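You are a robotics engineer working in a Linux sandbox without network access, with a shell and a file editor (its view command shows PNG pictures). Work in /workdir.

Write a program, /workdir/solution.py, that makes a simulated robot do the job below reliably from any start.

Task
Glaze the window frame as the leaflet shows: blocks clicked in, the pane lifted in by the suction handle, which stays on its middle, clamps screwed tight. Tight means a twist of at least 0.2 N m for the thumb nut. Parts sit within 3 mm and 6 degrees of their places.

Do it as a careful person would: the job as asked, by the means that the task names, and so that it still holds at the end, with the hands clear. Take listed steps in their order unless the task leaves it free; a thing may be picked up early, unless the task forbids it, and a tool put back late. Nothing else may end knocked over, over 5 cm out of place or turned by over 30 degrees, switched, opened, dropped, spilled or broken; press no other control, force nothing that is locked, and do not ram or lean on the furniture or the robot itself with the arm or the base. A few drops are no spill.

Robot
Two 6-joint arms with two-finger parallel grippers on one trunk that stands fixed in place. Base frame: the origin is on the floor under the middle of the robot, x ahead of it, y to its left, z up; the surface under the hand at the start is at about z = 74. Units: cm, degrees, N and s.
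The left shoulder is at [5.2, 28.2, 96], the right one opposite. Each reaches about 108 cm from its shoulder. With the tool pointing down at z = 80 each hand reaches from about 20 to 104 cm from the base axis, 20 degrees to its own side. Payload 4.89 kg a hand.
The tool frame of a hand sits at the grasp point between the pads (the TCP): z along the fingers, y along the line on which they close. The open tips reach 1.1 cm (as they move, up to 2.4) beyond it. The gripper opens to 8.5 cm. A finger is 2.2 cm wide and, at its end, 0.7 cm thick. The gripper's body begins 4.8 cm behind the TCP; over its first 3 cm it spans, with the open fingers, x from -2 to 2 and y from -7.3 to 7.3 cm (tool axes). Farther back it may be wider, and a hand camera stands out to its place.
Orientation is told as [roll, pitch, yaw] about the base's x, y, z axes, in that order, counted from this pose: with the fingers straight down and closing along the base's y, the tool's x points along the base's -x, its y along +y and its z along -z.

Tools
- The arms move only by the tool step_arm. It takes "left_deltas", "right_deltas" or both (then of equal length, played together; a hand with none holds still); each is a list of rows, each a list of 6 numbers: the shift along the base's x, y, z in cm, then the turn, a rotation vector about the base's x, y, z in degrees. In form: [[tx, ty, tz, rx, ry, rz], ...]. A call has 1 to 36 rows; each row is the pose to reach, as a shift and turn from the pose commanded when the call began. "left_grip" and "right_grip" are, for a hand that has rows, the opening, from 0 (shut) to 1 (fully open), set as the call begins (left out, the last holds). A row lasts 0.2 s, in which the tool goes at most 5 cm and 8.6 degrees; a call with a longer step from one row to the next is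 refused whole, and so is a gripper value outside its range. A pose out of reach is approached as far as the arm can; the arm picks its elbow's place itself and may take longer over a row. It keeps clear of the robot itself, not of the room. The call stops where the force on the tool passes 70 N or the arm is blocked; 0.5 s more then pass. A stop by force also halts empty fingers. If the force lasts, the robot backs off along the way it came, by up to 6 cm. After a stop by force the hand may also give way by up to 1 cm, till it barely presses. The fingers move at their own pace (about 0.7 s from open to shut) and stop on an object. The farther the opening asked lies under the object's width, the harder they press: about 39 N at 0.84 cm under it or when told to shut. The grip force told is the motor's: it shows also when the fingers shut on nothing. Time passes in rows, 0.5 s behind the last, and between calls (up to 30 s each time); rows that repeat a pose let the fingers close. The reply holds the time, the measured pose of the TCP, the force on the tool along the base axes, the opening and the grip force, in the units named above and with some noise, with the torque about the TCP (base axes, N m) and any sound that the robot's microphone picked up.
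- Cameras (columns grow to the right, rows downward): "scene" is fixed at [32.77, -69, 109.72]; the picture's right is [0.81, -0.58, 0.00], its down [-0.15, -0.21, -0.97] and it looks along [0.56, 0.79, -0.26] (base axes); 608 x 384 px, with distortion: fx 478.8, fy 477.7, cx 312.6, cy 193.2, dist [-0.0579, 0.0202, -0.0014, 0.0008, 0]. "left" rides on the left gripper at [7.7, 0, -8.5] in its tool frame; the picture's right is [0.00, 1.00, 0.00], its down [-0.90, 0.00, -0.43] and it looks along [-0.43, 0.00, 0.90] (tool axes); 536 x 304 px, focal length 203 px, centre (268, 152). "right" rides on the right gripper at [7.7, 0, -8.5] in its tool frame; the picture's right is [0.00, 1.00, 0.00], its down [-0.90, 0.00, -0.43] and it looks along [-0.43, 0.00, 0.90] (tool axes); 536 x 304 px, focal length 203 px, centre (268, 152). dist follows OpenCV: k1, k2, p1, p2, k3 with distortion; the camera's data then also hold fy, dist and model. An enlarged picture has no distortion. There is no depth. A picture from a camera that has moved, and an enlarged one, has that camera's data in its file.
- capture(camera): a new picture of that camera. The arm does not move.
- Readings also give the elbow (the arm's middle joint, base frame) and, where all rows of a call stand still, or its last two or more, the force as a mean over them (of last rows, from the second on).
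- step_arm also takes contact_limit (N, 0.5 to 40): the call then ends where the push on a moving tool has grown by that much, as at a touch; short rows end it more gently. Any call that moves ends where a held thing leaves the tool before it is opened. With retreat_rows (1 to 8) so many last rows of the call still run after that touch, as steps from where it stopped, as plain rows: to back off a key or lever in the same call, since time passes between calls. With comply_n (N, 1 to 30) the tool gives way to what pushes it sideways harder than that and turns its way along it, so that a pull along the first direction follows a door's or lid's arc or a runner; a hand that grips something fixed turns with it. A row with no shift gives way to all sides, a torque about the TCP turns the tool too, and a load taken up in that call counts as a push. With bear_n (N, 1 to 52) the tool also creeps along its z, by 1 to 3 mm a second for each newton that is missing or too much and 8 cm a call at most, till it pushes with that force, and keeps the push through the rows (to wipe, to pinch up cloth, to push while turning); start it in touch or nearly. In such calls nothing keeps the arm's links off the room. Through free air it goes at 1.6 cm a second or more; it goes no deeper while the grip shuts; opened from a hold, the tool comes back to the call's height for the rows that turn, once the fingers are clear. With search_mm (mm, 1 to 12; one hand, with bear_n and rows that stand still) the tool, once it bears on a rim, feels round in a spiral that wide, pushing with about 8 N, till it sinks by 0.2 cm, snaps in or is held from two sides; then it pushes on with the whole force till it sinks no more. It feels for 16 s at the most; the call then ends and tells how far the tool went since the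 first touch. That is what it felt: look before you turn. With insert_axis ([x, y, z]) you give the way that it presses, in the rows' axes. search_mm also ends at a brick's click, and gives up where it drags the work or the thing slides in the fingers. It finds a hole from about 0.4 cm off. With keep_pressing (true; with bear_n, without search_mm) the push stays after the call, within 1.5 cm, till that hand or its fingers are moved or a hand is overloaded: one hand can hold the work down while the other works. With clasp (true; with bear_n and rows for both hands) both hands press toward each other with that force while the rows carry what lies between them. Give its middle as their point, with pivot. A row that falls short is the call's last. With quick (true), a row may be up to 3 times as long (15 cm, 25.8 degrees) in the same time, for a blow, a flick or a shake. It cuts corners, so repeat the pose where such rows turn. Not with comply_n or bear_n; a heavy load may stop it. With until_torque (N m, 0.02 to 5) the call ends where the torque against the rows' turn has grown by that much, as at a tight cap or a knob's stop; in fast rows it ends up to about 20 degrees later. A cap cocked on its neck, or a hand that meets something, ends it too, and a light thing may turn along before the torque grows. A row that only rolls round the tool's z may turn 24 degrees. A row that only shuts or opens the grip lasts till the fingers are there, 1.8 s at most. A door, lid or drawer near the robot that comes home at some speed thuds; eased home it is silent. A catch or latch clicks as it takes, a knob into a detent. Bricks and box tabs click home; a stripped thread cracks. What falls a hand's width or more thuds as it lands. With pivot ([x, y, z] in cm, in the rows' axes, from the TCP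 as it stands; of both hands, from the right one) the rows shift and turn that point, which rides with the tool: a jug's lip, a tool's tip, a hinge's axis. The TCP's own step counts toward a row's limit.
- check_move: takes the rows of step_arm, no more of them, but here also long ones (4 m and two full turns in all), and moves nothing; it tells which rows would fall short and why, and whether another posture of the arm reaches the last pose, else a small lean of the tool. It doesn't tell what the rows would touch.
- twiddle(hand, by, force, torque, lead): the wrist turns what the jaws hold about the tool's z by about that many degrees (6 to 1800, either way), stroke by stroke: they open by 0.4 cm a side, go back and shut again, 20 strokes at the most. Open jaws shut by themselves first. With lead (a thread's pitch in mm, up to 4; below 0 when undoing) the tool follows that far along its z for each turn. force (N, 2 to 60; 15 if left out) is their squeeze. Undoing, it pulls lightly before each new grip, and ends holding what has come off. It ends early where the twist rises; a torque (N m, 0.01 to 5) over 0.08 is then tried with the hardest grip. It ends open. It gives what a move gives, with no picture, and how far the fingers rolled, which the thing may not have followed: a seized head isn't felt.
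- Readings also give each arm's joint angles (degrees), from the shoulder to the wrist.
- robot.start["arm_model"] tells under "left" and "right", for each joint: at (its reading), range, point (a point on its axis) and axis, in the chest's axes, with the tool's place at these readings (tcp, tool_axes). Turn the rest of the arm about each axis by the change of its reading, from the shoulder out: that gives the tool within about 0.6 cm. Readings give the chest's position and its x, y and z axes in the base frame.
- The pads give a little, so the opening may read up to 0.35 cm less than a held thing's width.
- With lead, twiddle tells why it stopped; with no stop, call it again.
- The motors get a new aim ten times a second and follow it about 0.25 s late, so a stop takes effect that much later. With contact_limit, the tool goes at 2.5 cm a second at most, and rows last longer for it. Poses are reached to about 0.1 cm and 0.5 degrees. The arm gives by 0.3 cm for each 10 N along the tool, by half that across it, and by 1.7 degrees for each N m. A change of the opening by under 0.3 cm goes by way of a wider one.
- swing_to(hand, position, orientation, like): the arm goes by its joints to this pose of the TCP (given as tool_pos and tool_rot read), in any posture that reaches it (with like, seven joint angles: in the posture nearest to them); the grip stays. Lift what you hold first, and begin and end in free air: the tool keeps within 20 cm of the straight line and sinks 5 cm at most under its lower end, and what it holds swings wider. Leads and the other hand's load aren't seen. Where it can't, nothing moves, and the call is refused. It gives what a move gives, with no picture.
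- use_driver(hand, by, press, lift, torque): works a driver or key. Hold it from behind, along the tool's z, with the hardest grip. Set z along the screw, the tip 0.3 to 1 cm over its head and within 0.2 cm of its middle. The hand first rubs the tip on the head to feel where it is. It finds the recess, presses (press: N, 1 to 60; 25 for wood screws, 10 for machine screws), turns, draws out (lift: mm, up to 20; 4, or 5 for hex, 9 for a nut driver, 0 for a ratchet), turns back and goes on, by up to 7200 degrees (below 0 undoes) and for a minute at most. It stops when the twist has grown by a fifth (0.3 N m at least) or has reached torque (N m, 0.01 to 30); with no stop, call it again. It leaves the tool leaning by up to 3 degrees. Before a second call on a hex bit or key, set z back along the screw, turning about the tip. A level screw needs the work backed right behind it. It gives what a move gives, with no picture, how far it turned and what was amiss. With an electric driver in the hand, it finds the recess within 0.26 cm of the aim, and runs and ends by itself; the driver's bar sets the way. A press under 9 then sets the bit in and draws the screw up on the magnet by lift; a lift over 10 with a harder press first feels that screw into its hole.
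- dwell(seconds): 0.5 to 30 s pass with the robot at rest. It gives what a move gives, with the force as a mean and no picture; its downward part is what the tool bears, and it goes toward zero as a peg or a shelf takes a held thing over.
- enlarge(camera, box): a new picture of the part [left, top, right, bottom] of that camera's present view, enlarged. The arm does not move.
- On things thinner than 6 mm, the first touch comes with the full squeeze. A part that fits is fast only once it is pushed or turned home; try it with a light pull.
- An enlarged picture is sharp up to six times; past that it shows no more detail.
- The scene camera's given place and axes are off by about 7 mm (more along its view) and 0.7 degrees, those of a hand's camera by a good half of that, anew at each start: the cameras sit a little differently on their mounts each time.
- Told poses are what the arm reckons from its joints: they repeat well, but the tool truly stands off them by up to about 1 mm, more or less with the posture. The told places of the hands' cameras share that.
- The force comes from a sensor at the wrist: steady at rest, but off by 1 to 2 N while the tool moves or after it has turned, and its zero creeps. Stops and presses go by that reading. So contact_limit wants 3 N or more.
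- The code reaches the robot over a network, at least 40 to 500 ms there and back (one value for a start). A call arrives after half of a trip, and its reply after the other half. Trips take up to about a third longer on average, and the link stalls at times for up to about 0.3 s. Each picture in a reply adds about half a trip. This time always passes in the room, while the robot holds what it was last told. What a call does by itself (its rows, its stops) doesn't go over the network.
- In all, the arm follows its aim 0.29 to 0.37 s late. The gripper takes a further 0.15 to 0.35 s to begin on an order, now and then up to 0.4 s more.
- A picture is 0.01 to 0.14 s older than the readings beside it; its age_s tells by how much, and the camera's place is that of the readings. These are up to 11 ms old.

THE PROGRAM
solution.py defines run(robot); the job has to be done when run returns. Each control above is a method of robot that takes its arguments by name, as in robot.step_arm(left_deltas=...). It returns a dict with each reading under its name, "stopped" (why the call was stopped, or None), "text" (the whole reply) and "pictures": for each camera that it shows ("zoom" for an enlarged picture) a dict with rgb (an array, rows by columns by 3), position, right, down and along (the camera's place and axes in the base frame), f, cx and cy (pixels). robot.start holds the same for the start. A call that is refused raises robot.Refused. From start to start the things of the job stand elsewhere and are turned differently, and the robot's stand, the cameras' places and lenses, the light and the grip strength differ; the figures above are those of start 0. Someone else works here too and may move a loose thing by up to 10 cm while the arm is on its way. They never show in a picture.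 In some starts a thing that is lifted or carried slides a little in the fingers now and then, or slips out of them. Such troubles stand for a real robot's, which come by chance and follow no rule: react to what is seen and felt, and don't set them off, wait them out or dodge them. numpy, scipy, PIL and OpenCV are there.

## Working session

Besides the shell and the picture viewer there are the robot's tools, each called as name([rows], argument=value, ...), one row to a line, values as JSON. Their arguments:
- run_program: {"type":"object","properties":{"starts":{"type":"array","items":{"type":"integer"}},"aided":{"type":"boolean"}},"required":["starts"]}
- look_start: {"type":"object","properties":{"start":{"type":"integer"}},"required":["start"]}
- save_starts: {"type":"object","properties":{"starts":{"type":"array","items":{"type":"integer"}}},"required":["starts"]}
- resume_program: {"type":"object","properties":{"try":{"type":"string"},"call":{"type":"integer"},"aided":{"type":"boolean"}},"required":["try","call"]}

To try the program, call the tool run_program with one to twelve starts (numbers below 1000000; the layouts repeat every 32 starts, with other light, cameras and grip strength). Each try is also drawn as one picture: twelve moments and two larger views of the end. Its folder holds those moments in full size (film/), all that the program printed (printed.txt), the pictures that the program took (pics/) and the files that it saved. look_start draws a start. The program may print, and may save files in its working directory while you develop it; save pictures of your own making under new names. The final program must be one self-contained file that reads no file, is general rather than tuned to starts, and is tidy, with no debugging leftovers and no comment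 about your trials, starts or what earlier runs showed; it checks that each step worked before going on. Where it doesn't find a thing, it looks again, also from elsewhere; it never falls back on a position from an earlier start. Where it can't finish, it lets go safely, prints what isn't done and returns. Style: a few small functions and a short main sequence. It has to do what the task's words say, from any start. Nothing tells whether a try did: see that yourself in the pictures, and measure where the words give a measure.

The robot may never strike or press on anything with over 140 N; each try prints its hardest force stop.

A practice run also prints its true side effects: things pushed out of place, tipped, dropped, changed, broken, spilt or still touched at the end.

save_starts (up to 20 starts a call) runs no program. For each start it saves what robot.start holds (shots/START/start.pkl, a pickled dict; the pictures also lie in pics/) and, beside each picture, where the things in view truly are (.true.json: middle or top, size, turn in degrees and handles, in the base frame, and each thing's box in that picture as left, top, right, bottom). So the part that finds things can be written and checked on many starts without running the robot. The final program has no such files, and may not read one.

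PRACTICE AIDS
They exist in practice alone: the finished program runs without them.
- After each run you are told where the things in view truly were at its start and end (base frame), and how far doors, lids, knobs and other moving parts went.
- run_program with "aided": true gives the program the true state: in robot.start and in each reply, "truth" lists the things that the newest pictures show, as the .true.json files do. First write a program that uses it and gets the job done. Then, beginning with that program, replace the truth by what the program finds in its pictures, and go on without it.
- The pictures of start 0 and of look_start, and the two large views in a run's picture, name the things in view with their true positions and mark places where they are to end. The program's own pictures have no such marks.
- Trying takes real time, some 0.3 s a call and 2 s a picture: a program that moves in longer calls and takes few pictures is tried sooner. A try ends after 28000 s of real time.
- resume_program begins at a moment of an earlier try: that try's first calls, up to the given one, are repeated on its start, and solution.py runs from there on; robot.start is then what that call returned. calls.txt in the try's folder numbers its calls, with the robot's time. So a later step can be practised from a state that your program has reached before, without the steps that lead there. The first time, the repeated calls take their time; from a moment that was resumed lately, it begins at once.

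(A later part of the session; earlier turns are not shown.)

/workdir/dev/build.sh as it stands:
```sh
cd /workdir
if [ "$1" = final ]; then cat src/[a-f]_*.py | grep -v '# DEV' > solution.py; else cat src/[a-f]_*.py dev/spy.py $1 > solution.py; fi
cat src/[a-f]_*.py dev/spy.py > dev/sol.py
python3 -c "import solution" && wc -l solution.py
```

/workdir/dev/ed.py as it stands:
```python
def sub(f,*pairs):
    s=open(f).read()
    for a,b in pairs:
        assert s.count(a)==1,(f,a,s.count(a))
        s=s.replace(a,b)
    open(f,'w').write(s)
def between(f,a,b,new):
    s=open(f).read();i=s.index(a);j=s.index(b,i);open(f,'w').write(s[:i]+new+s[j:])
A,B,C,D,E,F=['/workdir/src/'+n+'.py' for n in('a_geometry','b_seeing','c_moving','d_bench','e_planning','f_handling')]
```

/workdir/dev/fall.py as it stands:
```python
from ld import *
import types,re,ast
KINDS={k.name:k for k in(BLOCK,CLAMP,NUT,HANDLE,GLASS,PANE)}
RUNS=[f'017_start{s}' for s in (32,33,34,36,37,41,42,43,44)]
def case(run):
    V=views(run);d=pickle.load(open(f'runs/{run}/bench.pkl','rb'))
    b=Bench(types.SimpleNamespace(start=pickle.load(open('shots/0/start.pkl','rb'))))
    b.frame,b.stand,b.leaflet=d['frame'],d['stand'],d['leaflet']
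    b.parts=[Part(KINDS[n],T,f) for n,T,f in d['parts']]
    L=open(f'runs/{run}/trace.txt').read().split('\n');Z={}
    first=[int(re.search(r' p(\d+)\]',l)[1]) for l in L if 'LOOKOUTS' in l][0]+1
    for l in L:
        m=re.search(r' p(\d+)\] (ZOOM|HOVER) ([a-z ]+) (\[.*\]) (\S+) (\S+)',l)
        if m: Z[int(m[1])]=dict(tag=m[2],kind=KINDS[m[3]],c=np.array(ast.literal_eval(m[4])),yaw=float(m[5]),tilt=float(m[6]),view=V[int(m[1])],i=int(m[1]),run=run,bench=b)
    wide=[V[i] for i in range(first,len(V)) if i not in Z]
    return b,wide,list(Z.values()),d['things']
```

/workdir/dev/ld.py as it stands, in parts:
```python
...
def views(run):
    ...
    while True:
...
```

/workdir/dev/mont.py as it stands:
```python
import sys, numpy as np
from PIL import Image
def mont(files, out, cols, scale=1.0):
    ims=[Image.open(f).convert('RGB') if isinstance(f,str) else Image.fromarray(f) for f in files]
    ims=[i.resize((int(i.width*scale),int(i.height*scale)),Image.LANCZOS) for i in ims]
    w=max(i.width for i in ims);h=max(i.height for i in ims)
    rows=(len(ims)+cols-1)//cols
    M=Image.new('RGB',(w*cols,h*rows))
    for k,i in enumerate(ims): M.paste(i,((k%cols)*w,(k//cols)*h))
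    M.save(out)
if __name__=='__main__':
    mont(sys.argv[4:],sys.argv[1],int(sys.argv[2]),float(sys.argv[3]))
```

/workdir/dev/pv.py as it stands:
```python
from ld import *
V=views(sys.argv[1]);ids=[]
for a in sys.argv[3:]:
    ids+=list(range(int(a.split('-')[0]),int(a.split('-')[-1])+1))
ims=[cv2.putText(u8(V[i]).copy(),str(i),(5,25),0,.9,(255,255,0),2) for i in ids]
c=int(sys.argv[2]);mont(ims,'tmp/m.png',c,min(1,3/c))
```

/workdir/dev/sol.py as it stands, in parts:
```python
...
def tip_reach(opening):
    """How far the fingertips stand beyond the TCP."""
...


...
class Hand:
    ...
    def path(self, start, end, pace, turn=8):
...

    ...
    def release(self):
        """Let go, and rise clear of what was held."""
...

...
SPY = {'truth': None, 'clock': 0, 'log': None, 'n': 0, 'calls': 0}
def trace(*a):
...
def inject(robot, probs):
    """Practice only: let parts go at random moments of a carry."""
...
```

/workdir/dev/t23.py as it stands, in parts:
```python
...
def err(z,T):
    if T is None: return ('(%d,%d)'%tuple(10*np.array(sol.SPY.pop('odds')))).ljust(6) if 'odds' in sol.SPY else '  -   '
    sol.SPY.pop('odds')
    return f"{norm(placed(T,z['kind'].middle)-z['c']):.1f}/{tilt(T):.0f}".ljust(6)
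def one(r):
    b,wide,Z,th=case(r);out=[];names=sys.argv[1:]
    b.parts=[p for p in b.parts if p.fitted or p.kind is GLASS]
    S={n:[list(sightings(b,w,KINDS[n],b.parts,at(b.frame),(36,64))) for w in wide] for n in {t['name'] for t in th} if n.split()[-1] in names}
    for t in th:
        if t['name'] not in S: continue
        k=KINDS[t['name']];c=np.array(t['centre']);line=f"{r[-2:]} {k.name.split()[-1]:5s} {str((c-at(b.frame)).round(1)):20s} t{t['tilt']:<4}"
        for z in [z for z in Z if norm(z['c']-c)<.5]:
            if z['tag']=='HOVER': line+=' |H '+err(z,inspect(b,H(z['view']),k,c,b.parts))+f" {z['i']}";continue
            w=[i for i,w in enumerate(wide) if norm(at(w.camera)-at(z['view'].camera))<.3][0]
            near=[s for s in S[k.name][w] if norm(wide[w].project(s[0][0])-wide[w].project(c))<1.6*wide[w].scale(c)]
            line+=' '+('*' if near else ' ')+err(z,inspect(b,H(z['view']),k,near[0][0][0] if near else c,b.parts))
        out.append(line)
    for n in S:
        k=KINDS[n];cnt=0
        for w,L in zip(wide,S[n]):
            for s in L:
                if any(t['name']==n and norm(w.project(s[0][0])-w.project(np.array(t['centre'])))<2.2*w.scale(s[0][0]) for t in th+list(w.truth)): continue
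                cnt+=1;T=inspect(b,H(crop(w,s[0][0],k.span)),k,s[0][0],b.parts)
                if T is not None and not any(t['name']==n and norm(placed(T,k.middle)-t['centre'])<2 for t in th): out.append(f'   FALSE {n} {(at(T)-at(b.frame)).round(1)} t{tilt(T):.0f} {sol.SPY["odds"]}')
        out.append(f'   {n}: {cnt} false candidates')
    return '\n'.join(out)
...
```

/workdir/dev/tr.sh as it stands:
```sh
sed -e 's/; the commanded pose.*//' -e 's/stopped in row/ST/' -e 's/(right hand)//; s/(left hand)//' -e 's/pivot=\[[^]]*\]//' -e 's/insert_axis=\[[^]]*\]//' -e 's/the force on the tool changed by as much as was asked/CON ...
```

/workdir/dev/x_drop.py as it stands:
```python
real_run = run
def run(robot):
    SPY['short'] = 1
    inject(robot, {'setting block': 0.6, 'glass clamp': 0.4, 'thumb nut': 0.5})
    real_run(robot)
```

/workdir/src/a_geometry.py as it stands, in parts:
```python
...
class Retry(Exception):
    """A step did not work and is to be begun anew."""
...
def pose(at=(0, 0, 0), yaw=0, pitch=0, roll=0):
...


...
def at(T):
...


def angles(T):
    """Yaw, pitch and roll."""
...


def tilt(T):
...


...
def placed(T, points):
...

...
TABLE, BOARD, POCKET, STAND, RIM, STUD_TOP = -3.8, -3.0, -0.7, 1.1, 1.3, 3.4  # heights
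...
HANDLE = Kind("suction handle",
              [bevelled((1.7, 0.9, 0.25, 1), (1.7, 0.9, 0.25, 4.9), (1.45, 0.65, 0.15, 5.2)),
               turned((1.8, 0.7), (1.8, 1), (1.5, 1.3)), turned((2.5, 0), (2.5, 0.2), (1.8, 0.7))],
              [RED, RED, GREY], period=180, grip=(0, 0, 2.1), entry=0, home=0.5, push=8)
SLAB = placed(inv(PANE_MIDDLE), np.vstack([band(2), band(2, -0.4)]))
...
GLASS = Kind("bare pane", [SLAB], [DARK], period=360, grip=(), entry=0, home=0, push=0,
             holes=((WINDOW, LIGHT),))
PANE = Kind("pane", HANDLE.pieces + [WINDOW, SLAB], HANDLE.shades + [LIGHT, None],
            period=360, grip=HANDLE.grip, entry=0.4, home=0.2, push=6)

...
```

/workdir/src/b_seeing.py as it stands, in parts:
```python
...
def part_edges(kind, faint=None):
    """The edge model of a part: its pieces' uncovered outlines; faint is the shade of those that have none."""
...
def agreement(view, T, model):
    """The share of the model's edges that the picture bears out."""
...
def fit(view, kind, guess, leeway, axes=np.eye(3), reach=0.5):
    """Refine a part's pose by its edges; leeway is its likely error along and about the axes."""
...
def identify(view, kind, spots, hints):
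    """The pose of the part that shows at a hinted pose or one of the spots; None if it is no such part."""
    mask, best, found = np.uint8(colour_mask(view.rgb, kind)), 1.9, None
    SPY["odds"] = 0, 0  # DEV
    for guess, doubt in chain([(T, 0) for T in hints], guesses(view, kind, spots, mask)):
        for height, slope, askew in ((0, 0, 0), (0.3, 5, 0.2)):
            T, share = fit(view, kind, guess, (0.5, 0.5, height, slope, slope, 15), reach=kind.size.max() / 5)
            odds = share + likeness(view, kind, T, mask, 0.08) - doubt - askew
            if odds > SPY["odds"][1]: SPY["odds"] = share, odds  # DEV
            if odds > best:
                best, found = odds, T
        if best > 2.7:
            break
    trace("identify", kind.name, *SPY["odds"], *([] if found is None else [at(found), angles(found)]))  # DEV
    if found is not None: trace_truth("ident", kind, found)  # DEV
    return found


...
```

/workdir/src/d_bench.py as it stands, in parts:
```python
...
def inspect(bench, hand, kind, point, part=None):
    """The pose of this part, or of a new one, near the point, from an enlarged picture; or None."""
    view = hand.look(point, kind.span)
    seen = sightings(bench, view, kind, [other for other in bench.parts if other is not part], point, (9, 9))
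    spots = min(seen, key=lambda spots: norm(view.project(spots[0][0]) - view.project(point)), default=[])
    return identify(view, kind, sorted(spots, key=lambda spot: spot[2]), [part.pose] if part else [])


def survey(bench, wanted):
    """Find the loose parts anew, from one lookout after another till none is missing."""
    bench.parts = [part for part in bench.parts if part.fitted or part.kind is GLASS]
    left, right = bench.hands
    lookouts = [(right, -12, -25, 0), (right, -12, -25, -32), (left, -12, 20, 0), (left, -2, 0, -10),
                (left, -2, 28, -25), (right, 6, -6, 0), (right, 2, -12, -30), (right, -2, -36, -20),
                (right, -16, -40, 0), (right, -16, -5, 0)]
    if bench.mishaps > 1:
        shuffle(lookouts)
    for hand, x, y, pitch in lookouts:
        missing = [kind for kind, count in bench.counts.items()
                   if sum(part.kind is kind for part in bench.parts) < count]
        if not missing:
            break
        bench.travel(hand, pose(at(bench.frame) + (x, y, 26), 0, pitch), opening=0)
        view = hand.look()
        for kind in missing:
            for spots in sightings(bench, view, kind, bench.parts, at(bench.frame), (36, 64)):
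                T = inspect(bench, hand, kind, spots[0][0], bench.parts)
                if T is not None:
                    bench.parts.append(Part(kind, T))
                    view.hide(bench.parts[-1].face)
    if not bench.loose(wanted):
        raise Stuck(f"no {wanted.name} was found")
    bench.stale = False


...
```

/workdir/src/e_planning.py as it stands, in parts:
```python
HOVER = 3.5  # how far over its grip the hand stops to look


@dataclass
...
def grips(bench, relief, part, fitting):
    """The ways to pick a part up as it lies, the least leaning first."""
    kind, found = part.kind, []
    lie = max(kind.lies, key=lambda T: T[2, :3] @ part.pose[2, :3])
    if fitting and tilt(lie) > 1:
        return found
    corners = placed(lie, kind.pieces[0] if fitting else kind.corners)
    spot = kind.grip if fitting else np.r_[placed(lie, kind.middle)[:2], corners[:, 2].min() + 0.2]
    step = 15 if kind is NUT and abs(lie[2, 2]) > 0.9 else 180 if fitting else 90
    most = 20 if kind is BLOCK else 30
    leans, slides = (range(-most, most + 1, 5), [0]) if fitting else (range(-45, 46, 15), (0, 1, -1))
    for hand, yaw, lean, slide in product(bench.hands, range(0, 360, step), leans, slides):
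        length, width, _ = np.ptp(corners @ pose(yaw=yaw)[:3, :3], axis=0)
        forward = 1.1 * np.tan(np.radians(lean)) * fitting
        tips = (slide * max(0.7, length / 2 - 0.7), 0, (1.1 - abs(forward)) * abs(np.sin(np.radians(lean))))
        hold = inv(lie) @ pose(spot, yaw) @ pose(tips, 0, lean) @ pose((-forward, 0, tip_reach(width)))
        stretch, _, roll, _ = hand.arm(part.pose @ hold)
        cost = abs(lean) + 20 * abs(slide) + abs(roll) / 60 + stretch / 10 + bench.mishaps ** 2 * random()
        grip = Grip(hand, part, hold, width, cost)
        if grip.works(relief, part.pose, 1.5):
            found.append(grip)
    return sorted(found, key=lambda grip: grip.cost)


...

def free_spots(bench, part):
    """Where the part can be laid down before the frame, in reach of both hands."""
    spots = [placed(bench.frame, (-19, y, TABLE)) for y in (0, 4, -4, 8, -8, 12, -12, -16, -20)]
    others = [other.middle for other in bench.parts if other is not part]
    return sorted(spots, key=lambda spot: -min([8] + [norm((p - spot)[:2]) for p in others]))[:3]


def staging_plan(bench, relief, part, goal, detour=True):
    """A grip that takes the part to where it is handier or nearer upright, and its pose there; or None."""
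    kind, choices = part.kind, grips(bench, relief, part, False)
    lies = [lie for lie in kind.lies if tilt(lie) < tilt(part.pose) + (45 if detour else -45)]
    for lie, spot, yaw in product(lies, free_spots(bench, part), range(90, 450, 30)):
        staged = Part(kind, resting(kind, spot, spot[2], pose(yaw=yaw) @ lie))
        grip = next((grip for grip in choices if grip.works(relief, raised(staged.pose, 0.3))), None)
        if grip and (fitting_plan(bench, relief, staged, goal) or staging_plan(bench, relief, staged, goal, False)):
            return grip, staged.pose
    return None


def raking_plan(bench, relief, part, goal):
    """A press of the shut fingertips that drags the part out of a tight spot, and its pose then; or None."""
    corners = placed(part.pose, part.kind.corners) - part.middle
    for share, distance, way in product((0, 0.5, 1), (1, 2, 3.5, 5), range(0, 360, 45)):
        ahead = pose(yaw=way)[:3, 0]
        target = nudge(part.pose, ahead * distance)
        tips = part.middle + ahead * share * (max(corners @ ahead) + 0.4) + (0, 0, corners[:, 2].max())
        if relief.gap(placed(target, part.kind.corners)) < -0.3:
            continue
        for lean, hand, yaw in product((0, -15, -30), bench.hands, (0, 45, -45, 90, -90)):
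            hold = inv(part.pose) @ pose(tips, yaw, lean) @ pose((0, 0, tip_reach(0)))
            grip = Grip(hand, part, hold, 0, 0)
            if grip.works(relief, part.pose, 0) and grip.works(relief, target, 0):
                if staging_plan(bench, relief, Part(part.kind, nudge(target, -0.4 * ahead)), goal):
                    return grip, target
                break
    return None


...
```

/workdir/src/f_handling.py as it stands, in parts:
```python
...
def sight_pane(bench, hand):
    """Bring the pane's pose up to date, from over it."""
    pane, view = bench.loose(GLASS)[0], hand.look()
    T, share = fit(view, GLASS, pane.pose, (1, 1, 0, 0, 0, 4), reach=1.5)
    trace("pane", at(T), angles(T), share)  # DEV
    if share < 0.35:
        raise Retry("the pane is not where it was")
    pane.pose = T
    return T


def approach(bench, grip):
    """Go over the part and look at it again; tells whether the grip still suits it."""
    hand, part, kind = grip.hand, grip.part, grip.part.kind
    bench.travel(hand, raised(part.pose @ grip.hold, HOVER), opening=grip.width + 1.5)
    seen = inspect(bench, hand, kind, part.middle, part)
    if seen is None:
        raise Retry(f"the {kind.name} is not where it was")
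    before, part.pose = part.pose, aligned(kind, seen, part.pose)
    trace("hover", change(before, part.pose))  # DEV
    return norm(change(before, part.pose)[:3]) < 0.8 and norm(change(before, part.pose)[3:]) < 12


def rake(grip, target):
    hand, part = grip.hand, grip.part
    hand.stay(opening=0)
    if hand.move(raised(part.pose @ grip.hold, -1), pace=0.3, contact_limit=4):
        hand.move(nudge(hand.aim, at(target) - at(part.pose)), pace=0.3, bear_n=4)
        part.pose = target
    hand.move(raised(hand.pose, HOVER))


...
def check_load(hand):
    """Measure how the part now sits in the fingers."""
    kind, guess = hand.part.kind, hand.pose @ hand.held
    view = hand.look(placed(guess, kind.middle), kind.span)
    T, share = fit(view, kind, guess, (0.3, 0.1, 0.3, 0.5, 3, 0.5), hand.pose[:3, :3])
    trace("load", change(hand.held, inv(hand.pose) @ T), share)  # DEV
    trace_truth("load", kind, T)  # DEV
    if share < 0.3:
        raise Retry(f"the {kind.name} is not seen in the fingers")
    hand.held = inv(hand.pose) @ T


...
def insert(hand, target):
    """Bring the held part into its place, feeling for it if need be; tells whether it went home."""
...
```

```bash
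cd /workdir && python3 - <<'E'
import sys;sys.path.insert(0,'dev')
from ed import *
sub(E,('pose(tips, yaw, lean) @ pose((0, 0, tip_reach(0)))','pose(tips, yaw, lean) @ pose((1.1 * (lean < 0), 0, tip_reach(0)))'))
sub(D,('spots[0][0], bench.parts)','spots[0][0])'))
s=open('dev/t23.py').read().replace(',c,b.parts)',',c)').replace('else c,b.parts)','else c)').replace('s[0][0],b.parts)','s[0][0]);fo.append(round(sol.SPY["odds"][1],1))').replace('cnt=0','cnt=0;fo=[]').replace('false candidates','false candidates {fo}')
s=s.replace("    sol.SPY.pop('odds')\n","    o=sol.SPY.pop('odds')\n").replace('{tilt(T):.0f}".ljust(6)','{tilt(T):.0f}:{o[1]*10:.0f}".ljust(9)')
open('dev/t23.py','w').write(s)
E
sh dev/build.sh dev/x_drop.py; export OMP_NUM_THREADS=1; time python3 dev/t23.py nut clamp handle block | grep -v ' 0 false' | sed 's/  */ /g'
```

```text
1219 solution.py
32 clamp [ 4.7 -2.4 1. ] t0 *0.2/0:30 *1.8/0:25 (0,0) *2.9/180:22 *0.2/0:30 *0.2/0:30 |H 0.2/0:29 108
32 clamp [-2.3 -3.3 1. ] t0 *0.3/0:29 *0.2/0:29 *0.2/0:28 0.2/0:30 *0.2/0:26 |H 0.2/0:29 109
32 nut [-9.6 -5. 3.9] t0 0.1/0:27 *0.2/0:27 *0.2/7:25 0.2/0:26 *0.1/0:26 |H 0.1/0:27 110
32 nut [-8.7 -0.3 2.1] t180 *0.2/180:24 *0.1/180:26 *0.1/180:25 *0.2/180:25 *0.1/180:22 |H 0.1/180:25 111
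32 nut [9.8 5.6 3.9] t0 *0.2/0:29 *(0,0) *0.1/0:29 *0.2/0:28 *(3,16) *0.2/0:28 |H (0,0) 112
32 nut [ 11.9 -12.7 -2.2] t180 *0.2/180:27 (0,0) *(5,16) (0,0) *(6,18) *0.3/4:22 |H 0.1/180:27 113
 glass clamp: 1 false candidates [2.0]
33 clamp [ 4.7 -2.8 1. ] t180 0.4/180:26 *1.6/11:20 0.2/180:28 *(0,0) 0.3/180:27 0.2/180:27 |H 0.2/180:26 90
33 clamp [-8.4 5.7 1.9] t0 *0.1/0:26 *0.1/0:27 *0.1/0:27 *0.1/2:26 0.1/0:27 |H 0.0/0:27 91
33 nut [-9.7 -5. 3.9] t0 0.1/0:27 *0.2/0:27 *0.3/8:25 *0.1/0:26 |H 0.1/0:26 92
33 nut [9.7 5.6 3.9] t0 *1.4/2:27 *(0,0) *0.1/0:28 *0.1/0:28 *0.1/0:28 *0.1/0:28 |H (3,16) 93
33 nut [ 7.5 -8.3 2.1] t0 *0.1/0:29 *0.3/0:28 *0.1/0:29 *0.2/0:28 *0.1/0:29 *0.1/0:29 |H 0.1/0:29 94
33 nut [-8.6 1. 2.1] t180 *0.2/180:24 *(0,0) *0.1/180:24 *0.1/180:22 *0.1/180:23 |H 0.2/180:24 95
 thumb nut: 2 false candidates [0, 0]
34 clamp [-8.4 5.6 1.9] t0 *0.1/0:27 *0.1/0:27 *0.1/0:28 *0.1/0:27 *0.1/0:27 |H 0.1/0:27 93
34 clamp [ 2.3 -2.4 1. ] t0 *0.3/0:29 (5,18) *0.8/8:26 (0,0) (0,0) *0.2/0:28 |H 0.2/0:29 94
34 nut [ 2.8 -10.1 2.1] t0 *0.1/0:28 *0.1/0:28 *0.1/0:28 *0.1/0:28 *0.0/0:27 *0.1/0:27 *0.1/0:28 |H 0.1/0:29 95
34 nut [-9.2 -2.5 2.1] t0 *0.0/0:25 *0.1/0:25 *0.0/0:26 *0.1/0:25 *0.1/0:26 |H 0.1/0:25 96
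34 nut [ 7. -1.3 1.5] t48 (0,0) *1.1/0:21 *0.5/0:24 (3,16) *0.6/0:23 *0.5/0:24 |H (0,0) 97
34 nut [-8.8 -9.1 2.1] t0 *0.0/0:28 *0.1/0:26 *0.0/0:25 *0.1/0:26 *0.0/0:26 |H 0.1/0:28 98
 glass clamp: 1 false candidates [1.2]
 thumb nut: 9 false candidates [1.7, 0, 1.5, 0, 0, 1.6, 0, 0, 1.5]
36 clamp [ 9. -6.1 1.9] t0 *0.0/0:26 *6.7/0:21 *0.0/0:27 *7.6/0:21 *0.1/0:26 *0.0/0:25 |H 0.1/0:27 96
36 clamp [-8.4 5.6 1.9] t0 0.1/0:23 0.1/0:21 *0.8/164:21 0.1/0:20 0.0/0:25 |H 0.6/19:20 97
36 nut [-21.6 -9.1 -3. ] t0 *0.0/0:28 *0.1/0:28 *0.0/0:26 |H 0.0/0:29 98
36 nut [6.3 2.4 1.2] t0 *0.3/0:28 *0.2/0:26 *0.2/0:26 *0.3/0:26 *0.2/0:28 *0.2/0:26 |H 0.2/0:26 99
36 nut [ 5.1 -7.2 1.5] t46 (0,0) 1.1/0:20 *0.5/0:24 (0,0) (0,0) 0.5/0:21 |H (0,0) 100
36 nut [-9.7 5.6 3.9] t0 *0.0/0:28 *0.0/0:27 *0.3/9:25 *0.0/0:27 |H 0.0/0:27 101
 glass clamp: 2 false candidates [1.0, 1.7]
 thumb nut: 2 false candidates [1.4, 0]
37 handle [ 1.3 29.1 3.7] t0 *0.3/0:28 *0.3/0:22 *0.2/0:24 *0.3/0:22 *0.4/0:26 |H 0.3/0:28 72
37 block [ -4.9 -13.3 2.1] t0 *0.1/0:29 *0.1/0:29 *0.0/0:29 *0.1/0:29 *0.1/0:29 |H 0.1/0:30 73
37 block [ 2.4 0.7 -2.3] t90 *0.1/90:28 *0.1/90:28 *0.0/90:28 *0.1/90:29 *0.1/90:28 *0.1/90:28 |H 0.2/82:25 74
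37 block [ 6.3 -3.8 0.8] t0 *0.3/0:30 *0.2/0:29 *0.2/0:29 *0.3/0:30 *0.2/0:29 *0.2/0:29 |H 0.2/0:29 75
37 block [-0.3 5.4 -2.3] t90 *0.0/90:28 *0.1/90:28 *0.2/12:27 *0.4/79:24 *0.1/0:29 *0.0/90:28 |H (6,16) 76
41 handle [ 4.1 31.8 3.7] t0 *0.3/0:26 *0.3/0:29 *0.2/0:26 *0.4/0:25 (0,0) |H 0.2/0:26 74
41 block [-5.7 5.6 0.4] t22 *0.2/23:25 *3.1/20:26 *0.8/11:26 *0.3/12:23 *0.7/0:29 |H 1.6/16:21 75
41 block [-0.4 -0.3 -2.3] t90 *0.1/90:28 *0.1/90:28 *0.1/9:28 *0.1/90:28 *0.2/0:29 *0.2/0:27 |H 0.1/90:29 76
41 block [ -8.3 -21. -3. ] t0 *0.1/0:29 *0.1/0:29 *0.0/0:28 *0.1/0:30 *0.1/0:28 |H 0.1/0:30 77
41 block [ 4.3 -9.9 2.1] t0 *0.1/0:29 *0.1/0:29 *0.1/0:29 *0.1/0:30 *0.1/0:30 *0.1/0:29 |H 0.1/0:30 78
42 clamp [6.3 2.7 1.6] t13 (0,0) *1.6/180:22 *0.5/11:27 *1.2/0:21 0.2/12:27 0.1/9:27 |H (0,0) 114
42 clamp [ 2.8 -3.9 1.5] t90 *0.3/90:27 *(0,0) *0.3/90:28 (0,0) 7.4/168:23 *0.3/90:25 |H 0.3/90:26 115
42 nut [-9.7 -4.9 3.9] t0 *(0,0) *0.1/0:27 *0.2/7:25 *0.0/0:26 |H 0.0/0:26 116
42 nut [-5.5 5.8 1.2] t180 *0.2/180:21 *0.2/180:21 0.2/180:26 *0.2/180:21 *0.2/180:24 |H 0.2/180:20 117
42 nut [9.7 5.7 3.9] t0 *0.1/0:29 *(0,0) *0.1/0:28 *0.1/0:28 *0.1/0:28 *0.1/0:28 |H 0.1/0:27 118
42 nut [ 2. -7.6 1.7] t156 (0,0) (4,14) *0.6/162:20 (0,0) *(5,18) |H (5,17) 119
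 glass clamp: 1 false candidates [1.3]
 thumb nut: 2 false candidates [1.7, 0.8]
43 clamp [-19.8 13. -2.7] t90 *(3,13) *0.1/85:24 *0.1/90:20 |H (4,16) 95
43 clamp [ 10.9 -15.2 -2.4] t0 *0.1/0:25 *(4,12) *0.2/0:27 (0,0) *0.2/0:27 *0.1/0:28 |H 0.2/0:27 96
43 nut [ 3.8 -11.2 2.1] t0 *0.2/0:29 *0.3/0:27 *0.2/0:28 *0.2/0:27 *0.3/10:26 |H 0.2/0:29 97
43 nut [-19.6 8.7 -3. ] t0 *0.1/0:27 *0.1/0:25 *0.1/0:29 |H 0.1/0:28 98
43 nut [ 9.6 -0.4 2.6] t90 *0.1/90:29 *0.3/90:27 *0.5/0:21 *0.3/90:27 *0.2/16:24 *0.1/90:28 |H 0.4/90:24 99
43 nut [ -2.6 -36.5 -3. ] t0 *0.2/0:29 *0.3/0:27 *0.2/0:27 *0.2/0:27 |H 0.1/0:29 100
 FALSE thumb nut [ 7.4 -23. -2.5] t90 (0.5128205128205128, 1.972493697442507)
 thumb nut: 6 false candidates [2.6, 0, 2.0, 0, 0.9, 0]
44 clamp [ 14.3 -25.8 -3.2] t0 0.2/0:28 *0.1/0:28 *0.1/0:28 *0.1/0:28 |H 0.1/0:28 90
44 clamp [-4.2 -5.7 1. ] t180 0.3/11:22 *0.2/180:25 *0.2/0:28 0.2/180:25 *0.5/6:28 |H 0.3/180:26 91
44 nut [ 9.7 -2.9 3.9] t0 *0.2/0:27 *0.1/0:27 *0.5/1:27 *(4,16) *0.4/1:27 *0.5/1:27 |H 0.1/1:28 92
44 nut [ 4.4 -0.8 1.2] t0 *0.2/0:28 *0.2/0:21 *0.2/0:28 *0.2/0:28 *0.3/0:21 *0.2/0:19 |H 0.2/0:28 93
44 nut [-6.4 -2.3 1.5] t45 5.0/0:27 4.9/0:27 *0.5/0:21 4.9/0:26 *0.5/0:21 |H (0,0) 94
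44 nut [-9.7 -4.9 3.9] t0 *0.1/0:27 *0.1/0:27 *0.2/7:25 *0.1/0:26 |H 0.0/0:27 95
 glass clamp: 1 false candidates [1.1]
 thumb nut: 3 false candidates [0, 1.5, 0]
real	2m44.827s
user	4m46.929s
sys	0m2.583s
```

```bash
cd /workdir && python3 - <<'E'
import sys;sys.path.insert(0,'dev')
from ed import *
sub(B,('''        if best > 2.7:
            break
''',''),('kind)), 1.9, None','kind)), 2, None'))
sub(D,('sorted(spots, key=lambda spot: spot[2])','spots'))
E
grep -h 'TRUTH.*setting block' runs/01[46]_*/trace.txt | awk '{for(i=1;i<=NF;i++) if($i=="est/true") print $5, int($(i+1)/45+.5)*45, int($(i+2)/45+.5)*45}' | sort | uniq -c; for s in 3 13; do sh dev/tr.sh 016_start$s | grep -E 'PLAN|INJECT |press|RETRY' | cut -c1-170 | grep -v 'fitting_plan tilts 0.0 0.0' | head -24; done
```

```text
     56 final 0 0
      2 final 0 180
     86 hover 0 0
      3 hover 0 180
      3 hover 90 90
     52 ident 0 0
      4 ident 0 180
      2 ident 90 90
     56 load 0 0
      2 load 0 180
[99s c60 p32] INJECT setting block 5 19 [ 87.46 -13.82  83.51]
[99s c60 p32] RETRY INJECTED: the held thing left the tool
[152s c96 p55] press setting block [ 0.06 -0.   -0.08 -0.03 -0.06  0.04]
[170s c106 p57] INJECT setting block 3 14 [ 87.61 -13.81  83.36]
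[170s c106 p57] RETRY INJECTED: the held thing left the tool
[220s c141 p79] press setting block [ 0.06 -0.01  0.02  0.11  0.01 -0.2 ]
[242s c152 p82] press setting block [ 0.07 -0.01 -0.02  0.08 -0.1  -0.02]
[262s c163 p85] press setting block [ 0.08 -0.02 -0.02 -0.13 -0.06 -0.25]
[266s c165 p85] press setting block [ 0.08 -0.01 -0.02 -0.03 -0.06 -0.25]
[291s c178 p89] press suction handle [ 0.04 -0.08  0.03  0.12 -0.06  0.01]
[311s c189 p92] press pane [ 0.03  0.    0.01  0.29 -0.12 -0.04]
[334s c200 p94] INJECT glass clamp 8 25 [ 89.52 -20.24  83.03]
[334s c200 p94] RETRY INJECTED: the held thing left the tool
[367s c223 p107] press glass clamp [ 0.02  0.05  2.03 -0.04  0.07 -0.23]
[374s c225 p107] press glass clamp [ 0.17  0.02 -0.06 -0.14 -0.33 -0.26]
[399s c236 p110] press glass clamp [ 0.05  0.    0.05 -0.    0.07  0.2 ]
[402s c239 p111] PLAN glass clamp right [ 99.29 -34.11  74.02] [15.02 -5.    0.  ] [66.41 -2.58 74.02] [180.  -5.   0.] staging_plan tilts 0.0 0.0
[434s c254 p113] INJECT glass clamp 3 17 [71.39 -1.28 84.47]
[434s c254 p113] RETRY INJECTED: the held thing left the tool
[472s c276 p124] press glass clamp [ 0.   -0.02  0.11  0.09 -0.33 -0.11]
[474s c279 p125] PLAN glass clamp right [107.1  -36.13  74.02] [-136.98   30.      0.  ] [66.41 -2.58 74.02] [-0. 30.  0.] staging_plan tilts 0.0 0.0
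[519s c296 p128] press glass clamp [ 0.   -0.03  0.11 -0.   -0.03  0.03]
[546s c307 p131] press thumb nut [ 0.06  0.02  0.68 -0.05 -0.01  0.13]
[616s c336 p134] press thumb nut [ 0.03  0.02  0.62  0.11  0.08 -0.08]
[87s c64 p36] INJECT setting block 11 19 [86.2   0.52 83.27]
[87s c64 p36] RETRY INJECTED: the held thing left the tool
[120s c99 p63] RETRY the setting block is not where it was
[164s c136 p87] press setting block [-0.01  0.02  0.05  0.17  0.13  0.12]
[182s c147 p90] press setting block [-0.03 -0.02  0.57  0.3   0.02  0.26]
[186s c149 p90] press setting block [-0.08 -0.01  0.07  0.2   0.22  0.36]
[201s c159 p92] INJECT setting block 4 17 [ 75.35 -10.89  83.3 ]
[201s c159 p92] RETRY INJECTED: the held thing left the tool
[222s c186 p113] PLAN setting block right [ 80.68 -26.16  74.71] [-30.97  -0.     0.  ] [61.53 -5.86 74.71] [-0. -0.  0.] staging_plan tilts 90.0 90.0
[244s c195 p114] PLAN setting block left [79.72 -8.44 74.82] [-39.02 -10.     0.  ] [ 61.53 -13.08  74.02] [ -0. -10.   0.] staging_plan tilts 0.0 0.0
[286s c213 p117] press setting block [ 0.02 -0.   -0.02 -0.01 -0.2   0.06]
[288s c216 p118] PLAN setting block left [61.53 -5.86 74.71] [-90. -45.  -0.] [61.53 -5.08 74.02] [-90.  45.  -0.] staging_plan tilts 90.0 0.0
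[306s c224 p119] INJECT setting block 10 16 [61.56 -7.02 78.31]
[306s c224 p119] RETRY INJECTED: the held thing left the tool
[331s c252 p140] PLAN setting block right [61.26 -9.3  74.71] [-96.78 -25.    -0.  ] [61.53 -5.08 74.02] [120.  65.  -0.] staging_plan tilts 90.0 0.0
[377s c270 p143] press setting block [-0.04  0.    0.05  0.06  0.07  0.1 ]
[396s c282 p147] press suction handle [ 0.08 -0.01  0.04  0.3  -0.2   0.15]
[412s c293 p150] press pane [-0.05 -0.03 -0.05 -0.11  0.45  0.12]
[438s c305 p153] press glass clamp [ 0.    0.03  0.02 -0.08  0.03 -0.25]
[457s c316 p156] press glass clamp [-0.05 -0.    0.07  0.    0.1  -0.09]
[480s c327 p159] press glass clamp [-0.03 -0.05  0.04 -0.04  0.16 -0.05]
[482s c330 p160] PLAN glass clamp right [104.56 -27.93  74.02] [ -8.05 -20.    -0.  ] [61.53 -2.49 74.02] [ -0. -20.  -0.] staging_plan tilts 0.0 0.0
[502s c337 p161] INJECT glass clamp 26 29 [60.82 -3.78 77.84]
[502s c337 p161] RETRY INJECTED: the held thing left the tool
```

```bash
cd /workdir && grep -E 'TRUTH (final|load) setting block.* 1[78][09] ' runs/01[46]_*/trace.txt | cut -c1-200; python3 - <<'E'
import sys;sys.path.insert(0,'dev')
from ld import *
for r in ('016_start3','016_start13'):
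    V=views(r)
    for t in V[100].truth+V[-1].truth+V[146].truth:
        if 'block' in t['name']: print(r,t)
E
```

```text
runs/016_start13/trace.txt:[281s c211 p117]   TRUTH load setting block est-true [ 0.05 -0.02 -0.02] dyaw 0.01 tilt est/true 0.2 180 [74.9, 0.5, 79.8]
runs/016_start13/trace.txt:[288s c216 p118]   TRUTH final setting block est-true [ 0.02 -0.07  0.02] dyaw 0.05 tilt est/true 0.0 180 [74.8, 0.6, 77.9]
runs/016_start3/trace.txt:[147s c94 p55]   TRUTH load setting block est-true [ 0.05 -0.19 -0.04] dyaw 0.63 tilt est/true 0.87 180 [91.1, 0.6, 79.8]
runs/016_start3/trace.txt:[156s c99 p56]   TRUTH final setting block est-true [-0.1  -0.14  0.02] dyaw 0.07 tilt est/true 0.0 180 [91.2, 0.6, 77.9]
016_start3 {'name': 'setting block', 'centre': [79.8, -10.0, 77.9], 'size': [2.2, 1.4, 1.6], 'yaw': 89.0, 'tilt': 0, 'foot_top_z': [77.1, 78.7]}
016_start3 {'name': 'setting block', 'centre': [91.2, -8.0, 77.9], 'size': [2.2, 1.4, 1.6], 'yaw': -90.0, 'tilt': 0, 'foot_top_z': [77.1, 78.7]}
016_start3 {'name': 'setting block', 'centre': [91.2, 0.6, 77.9], 'size': [2.2, 1.4, 1.6], 'yaw': 90.0, 'tilt': 180, 'foot_top_z': [77.1, 78.7]}
016_start3 {'name': 'setting block', 'centre': [79.8, 0.6, 77.9], 'size': [2.2, 1.4, 1.6], 'yaw': -90.0, 'tilt': 0, 'foot_top_z': [77.1, 78.7]}
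016_start3 {'name': 'setting block', 'centre': [79.8, -10.0, 77.9], 'size': [2.2, 1.4, 1.6], 'yaw': 89.0, 'tilt': 0, 'foot_top_z': [77.1, 78.7]}
016_start3 {'name': 'setting block', 'centre': [91.2, -8.0, 77.9], 'size': [2.2, 1.4, 1.6], 'yaw': -90.0, 'tilt': 0, 'foot_top_z': [77.1, 78.7]}
016_start3 {'name': 'setting block', 'centre': [91.2, 0.6, 77.9], 'size': [2.2, 1.4, 1.6], 'yaw': 90.0, 'tilt': 180, 'foot_top_z': [77.1, 78.7]}
016_start3 {'name': 'setting block', 'centre': [79.8, 0.6, 77.9], 'size': [2.2, 1.4, 1.6], 'yaw': -90.0, 'tilt': 0, 'foot_top_z': [77.1, 78.7]}
016_start3 {'name': 'setting block', 'centre': [79.8, -10.0, 77.9], 'size': [2.2, 1.4, 1.6], 'yaw': 89.0, 'tilt': 0, 'foot_top_z': [77.1, 78.7]}
016_start3 {'name': 'setting block', 'centre': [91.2, -8.0, 77.9], 'size': [2.2, 1.4, 1.6], 'yaw': -90.0, 'tilt': 0, 'foot_top_z': [77.1, 78.7]}
016_start3 {'name': 'setting block', 'centre': [91.2, 0.6, 77.9], 'size': [2.2, 1.4, 1.6], 'yaw': 90.0, 'tilt': 180, 'foot_top_z': [77.1, 78.7]}
016_start3 {'name': 'setting block', 'centre': [79.8, 0.6, 77.9], 'size': [2.2, 1.4, 1.6], 'yaw': -90.0, 'tilt': 0, 'foot_top_z': [77.1, 78.7]}
016_start13 {'name': 'setting block', 'centre': [81.1, -25.4, 74.7], 'size': [2.2, 1.4, 1.6], 'yaw': 149.0, 'tilt': 90, 'foot_top_z': [74.0, 75.4]}
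016_start13 {'name': 'setting block', 'centre': [79.7, -8.4, 75.6], 'size': [2.2, 1.4, 1.6], 'yaw': 141.0, 'tilt': 180, 'foot_top_z': [74.8, 76.4]}
016_start13 {'name': 'setting block', 'centre': [86.2, 0.6, 77.9], 'size': [2.2, 1.4, 1.6], 'yaw': -90.0, 'tilt': 0, 'foot_top_z': [77.1, 78.7]}
016_start13 {'name': 'setting block', 'centre': [86.2, -8.0, 77.9], 'size': [2.2, 1.4, 1.6], 'yaw': -90.0, 'tilt': 0, 'foot_top_z': [77.1, 78.7]}
016_start13 {'name': 'setting block', 'centre': [74.8, -10.0, 77.9], 'size': [2.2, 1.4, 1.6], 'yaw': 90.0, 'tilt': 0, 'foot_top_z': [77.1, 78.7]}
016_start13 {'name': 'setting block', 'centre': [74.8, 0.6, 77.9], 'size': [2.2, 1.4, 1.6], 'yaw': 90.0, 'tilt': 180, 'foot_top_z': [77.1, 78.7]}
016_start13 {'name': 'setting block', 'centre': [86.2, 0.6, 77.9], 'size': [2.2, 1.4, 1.6], 'yaw': -90.0, 'tilt': 0, 'foot_top_z': [77.1, 78.7]}
016_start13 {'name': 'setting block', 'centre': [86.2, -8.0, 77.9], 'size': [2.2, 1.4, 1.6], 'yaw': -90.0, 'tilt': 0, 'foot_top_z': [77.1, 78.7]}
016_start13 {'name': 'setting block', 'centre': [74.8, -10.0, 77.9], 'size': [2.2, 1.4, 1.6], 'yaw': 90.0, 'tilt': 0, 'foot_top_z': [77.1, 78.7]}
016_start13 {'name': 'setting block', 'centre': [74.8, 0.6, 77.9], 'size': [2.2, 1.4, 1.6], 'yaw': 90.0, 'tilt': 180, 'foot_top_z': [77.1, 78.7]}
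016_start13 {'name': 'setting block', 'centre': [86.2, 0.6, 77.9], 'size': [2.2, 1.4, 1.6], 'yaw': -90.0, 'tilt': 0, 'foot_top_z': [77.1, 78.7]}
016_start13 {'name': 'setting block', 'centre': [86.2, -8.0, 77.9], 'size': [2.2, 1.4, 1.6], 'yaw': -90.0, 'tilt': 0, 'foot_top_z': [77.1, 78.7]}
```

```bash
cd /workdir && python3 dev/pv.py 016_start13 3 35 116 118 62 63 91; sh dev/tr.sh 016_start13 | grep -E 'c(97|98|99|213) ' | cut -c1-250
```

```text
[120s c97 p61]   . r [65.37,-30.65,80.85] [-0.4,0.1,-91.3] F [0.1,0.1,-0.6] T [-0.03,0.04,-0.02] w 3.66 0.1 n=10 right_grip=0.43 
[120s c97 p61]   res [ 0.01  0.02  0.02  0.11  0.4  -0.05]
[120s c98 p62] hover [0. 0. 0. 0. 0. 0.] 0.0
[120s c99 p63] RETRY the setting block is not where it was
[286s c213 p117]   . r [74.76,0.61,80.45] [0.0,0.0,0.1] F [-0.2,-0.4,0.9] T [0.08,-0.01,0.05] w 2.18 36.4 contact_limit=12 n=13 heard: snap | ST 13 : CONTACT
[286s c213 p117] press setting block [ 0.02 -0.   -0.02 -0.01 -0.2   0.06]
```

View /workdir/tmp/m.png

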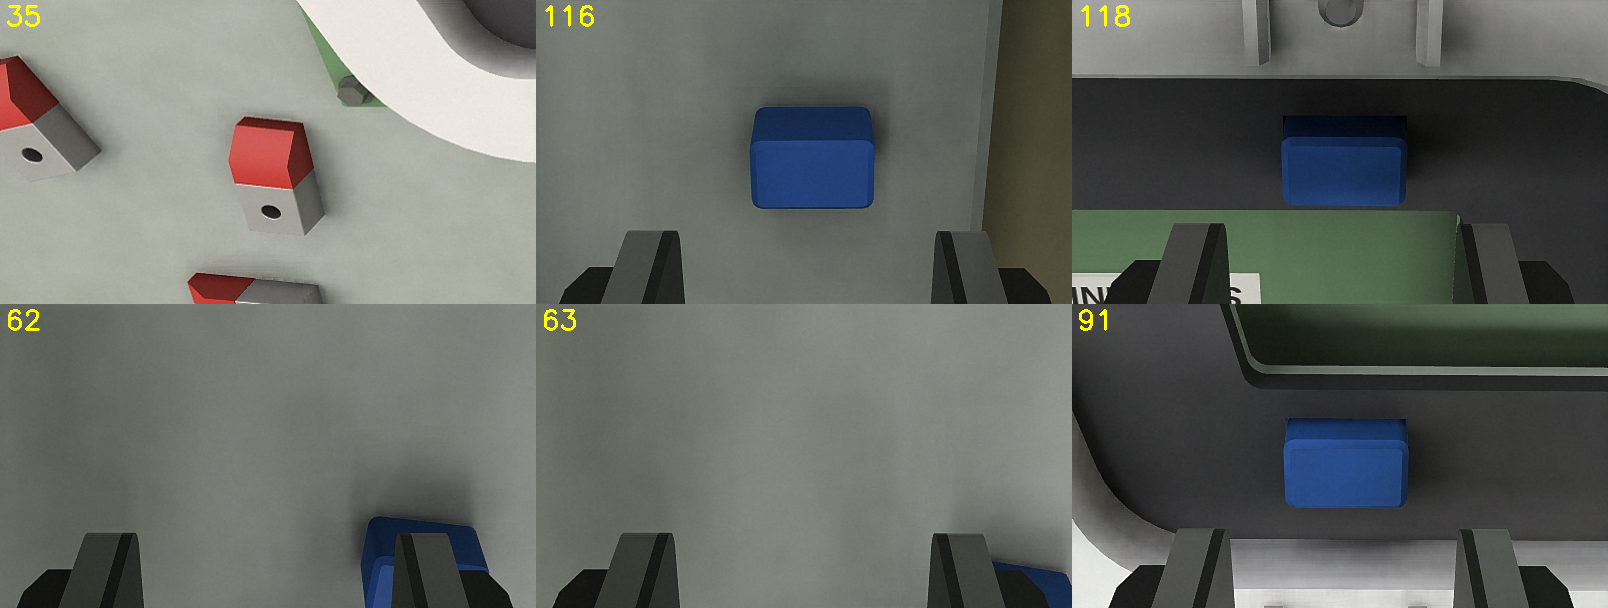

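```bash
cd /workdir && python3 - <<'E'
import sys;sys.path.insert(0,'dev')
from ed import *
between(E,'def free_spots','def staging_plan','''def free_spots(bench, part):
    """Where the part can be laid down, beside the frame or before it."""
    spots = placed(bench.frame, [(x, y, TABLE) for x, y in STAGES])
    others = [other.middle for other in bench.parts if other is not part]
    return sorted(spots, key=lambda spot: -min([7] + [norm((p - spot)[:2]) for p in others]))[:3]


''')
sub(E,('hand stops to look\n','hand stops to look\nSTAGES = [(-11, -23), (-18.5, 0), (-11, -30), (-18.5, 8), (-4, -25), (-18.5, -8), (-11, -37), (-18, -16)]\n'),
('''    corners = placed(lie, kind.pieces[0] if fitting else kind.corners)
    spot = kind.grip if fitting else np.r_[placed(lie, kind.middle)[:2], corners[:, 2].min() + 0.2]
''','''    corners = placed(lie, kind.pieces[0] if fitting or kind is HANDLE else kind.corners)
    low, high = corners.min(0), corners.max(0)
    spot = kind.grip if fitting else np.r_[(low + high)[:2] / 2, low[2] + 0.2]
'''))
sub(A,('entry=0, home=0.5, push=8)','entry=0, home=0.5, push=8,\n              lies=(pose(), pose(roll=108)))'),('home=0.2, push=6)','home=0.2, push=8)'))
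between(F,'    T, share = fit(view, GLASS','def approach','''    for reach in (1.5, 4):
        T, share = fit(view, GLASS, pane.pose, (reach, reach, 0, 0, 0, 4), reach=reach)
        trace("pane", at(T), angles(T), share)  # DEV
        if share > 0.35:
            pane.pose = T
            return T
    raise Retry("the pane is not where it was")


''')
sub(F,('''    hand.held = inv(hand.pose) @ T
''','''    if kind is PANE: trace("glass", agreement(view, T, part_edges(GLASS)))  # DEV
    hand.held = inv(hand.pose) @ T
'''),('pace=0.3, contact_limit=4)\n    hand.release()','pace=0.3, contact_limit=hand.part.kind.push)\n    hand.release()'))
E
cat > dev/x_drop.py <<'E'
real_run = run
def run(robot):
    SPY['short'] = 1
    inject(robot, {'setting block': 0.4, 'glass clamp': 0.4, 'thumb nut': 0.6, 'suction handle': 0.6, 'pane': 0.3})
    real_run(robot)
E
sh dev/build.sh dev/x_drop.py; python3 dev/t14.py; grep -h -E '\] pane' runs/01[467]*/trace.txt | awk '{print $NF}' | tr '\n' ' '
```

```text
1222 solution.py
0 [80.5 10. ] bL0 bL0 bR0 bR0 hL0 pL0 cR0> cL0 cR-20 cR-10 cR-25 nL0 nR-25 nR0 nR0 3.1
1 [80.5  0. ] bL0 bR0 bR0 bR0 hL0 pL0 cR-15 cR-5 cR0 cR0 nL-5 nR-10 nR0 nR0 2.4
2 [85.5  0. ] bL-5 bR-10 bR0 bR0 hL0 pL0 cR-30 cR15 cR0 cR-45> cL0 nL-20 nR-25 nR0 nR0 4.2
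3 [85.5 -5. ] bR-15 bR-5 bR0 bR0 hL0 pL10 cR-20 cR-10 cR-15> cR0 cR30> cR0 nR-30 nR-20 nR0 nR0 3.8
4 [80.5  0. ] bL0 bR0 bR0 bR0 hL0 pL0 cR-15 cR-5 cR0 cR0 nL-5 nR-10 nR0 nR-10 1.2
5 [85.5 10. ] bL0 bL-5 bL-5 bR0 hL0 pL0 cR0> cL-5 cR-30 cR-5 cR-5 nL-10 nL-30 nR0 nR-30 2.8
6 [ 85.5 -10. ] bR-5 bR0 bR0 bR0 hL0 pL20 cR-15 cR-10 cR-5 cR-15> cR0 nR-25 nR-15 nR0 nR-15 3.0
7 [80.5  5. ] bL0 bL0 bR0 bR0 hL0 pL0 cR-25 cR10 cR0 cR0 nL0 nR-15 nR0 nR0 2.8
8 [ 85.5 -10. ] bR-5 bR0 bR0 bR0 hL0 pL20 cR-15 cR-10 cR0 cR-25 nR-25 nR-15 nR0 nR0 4.0
9 [80.5  0. ] bL0 bR0 bR0 bR0 hL0 pL0 cR-15 cR-5 cR0 cR-15> cL0 nL-5 nR-10 nR0 nR-5 2.1
10 [80.5  0. ] bR-10 bR0 bR0 bR0 hL0 pL0 cR-15 cR5 cR0 cR-15> cL0 nL-5 nR-10 nR0 nR0 1.7
11 [80.5 -5. ] bR0 bR0 bR0 bR10 hL0 pL0 cR10 cR0 cR0 cR0> cR0 nL-10 nR-5 nR0 nR0 2.7
12 [80.5  0. ] bR-10 bR0 bR0 bR0 hL0 pL0 cR15 cR5 cR0 cR-15> cL0 nL-5 nR-10 nR0 nR0 2.7
13 [80.5 -5. ] bR0 bR0 bR0 bR0 hL0 pL0 cR-10 cR-5 cR-10 cR-30> cR0 nR-15 nR-5 nR0 nR0 2.6
14 [80.5  0. ] bL0 bR0 bR0 bR0 hL0 pL0 cR-15 cR5 cR0 cR-30 nL-5 nR-10 nR0 nR-10 2.2
15 [80.5 -5. ] bR0 bR0 bR0 bR0 hL0 pL0 cR10 cR0 cR0 cR0 nL-10 nR-5 nR0 nR0 3.7
0.86 0.69 0.85 0.86 0.84 0.8 0.8 0.87 0.77 0.86 0.74 0.78 0.83 0.81 0.84 0.87 0.86 0.79 0.79 0.87 
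```

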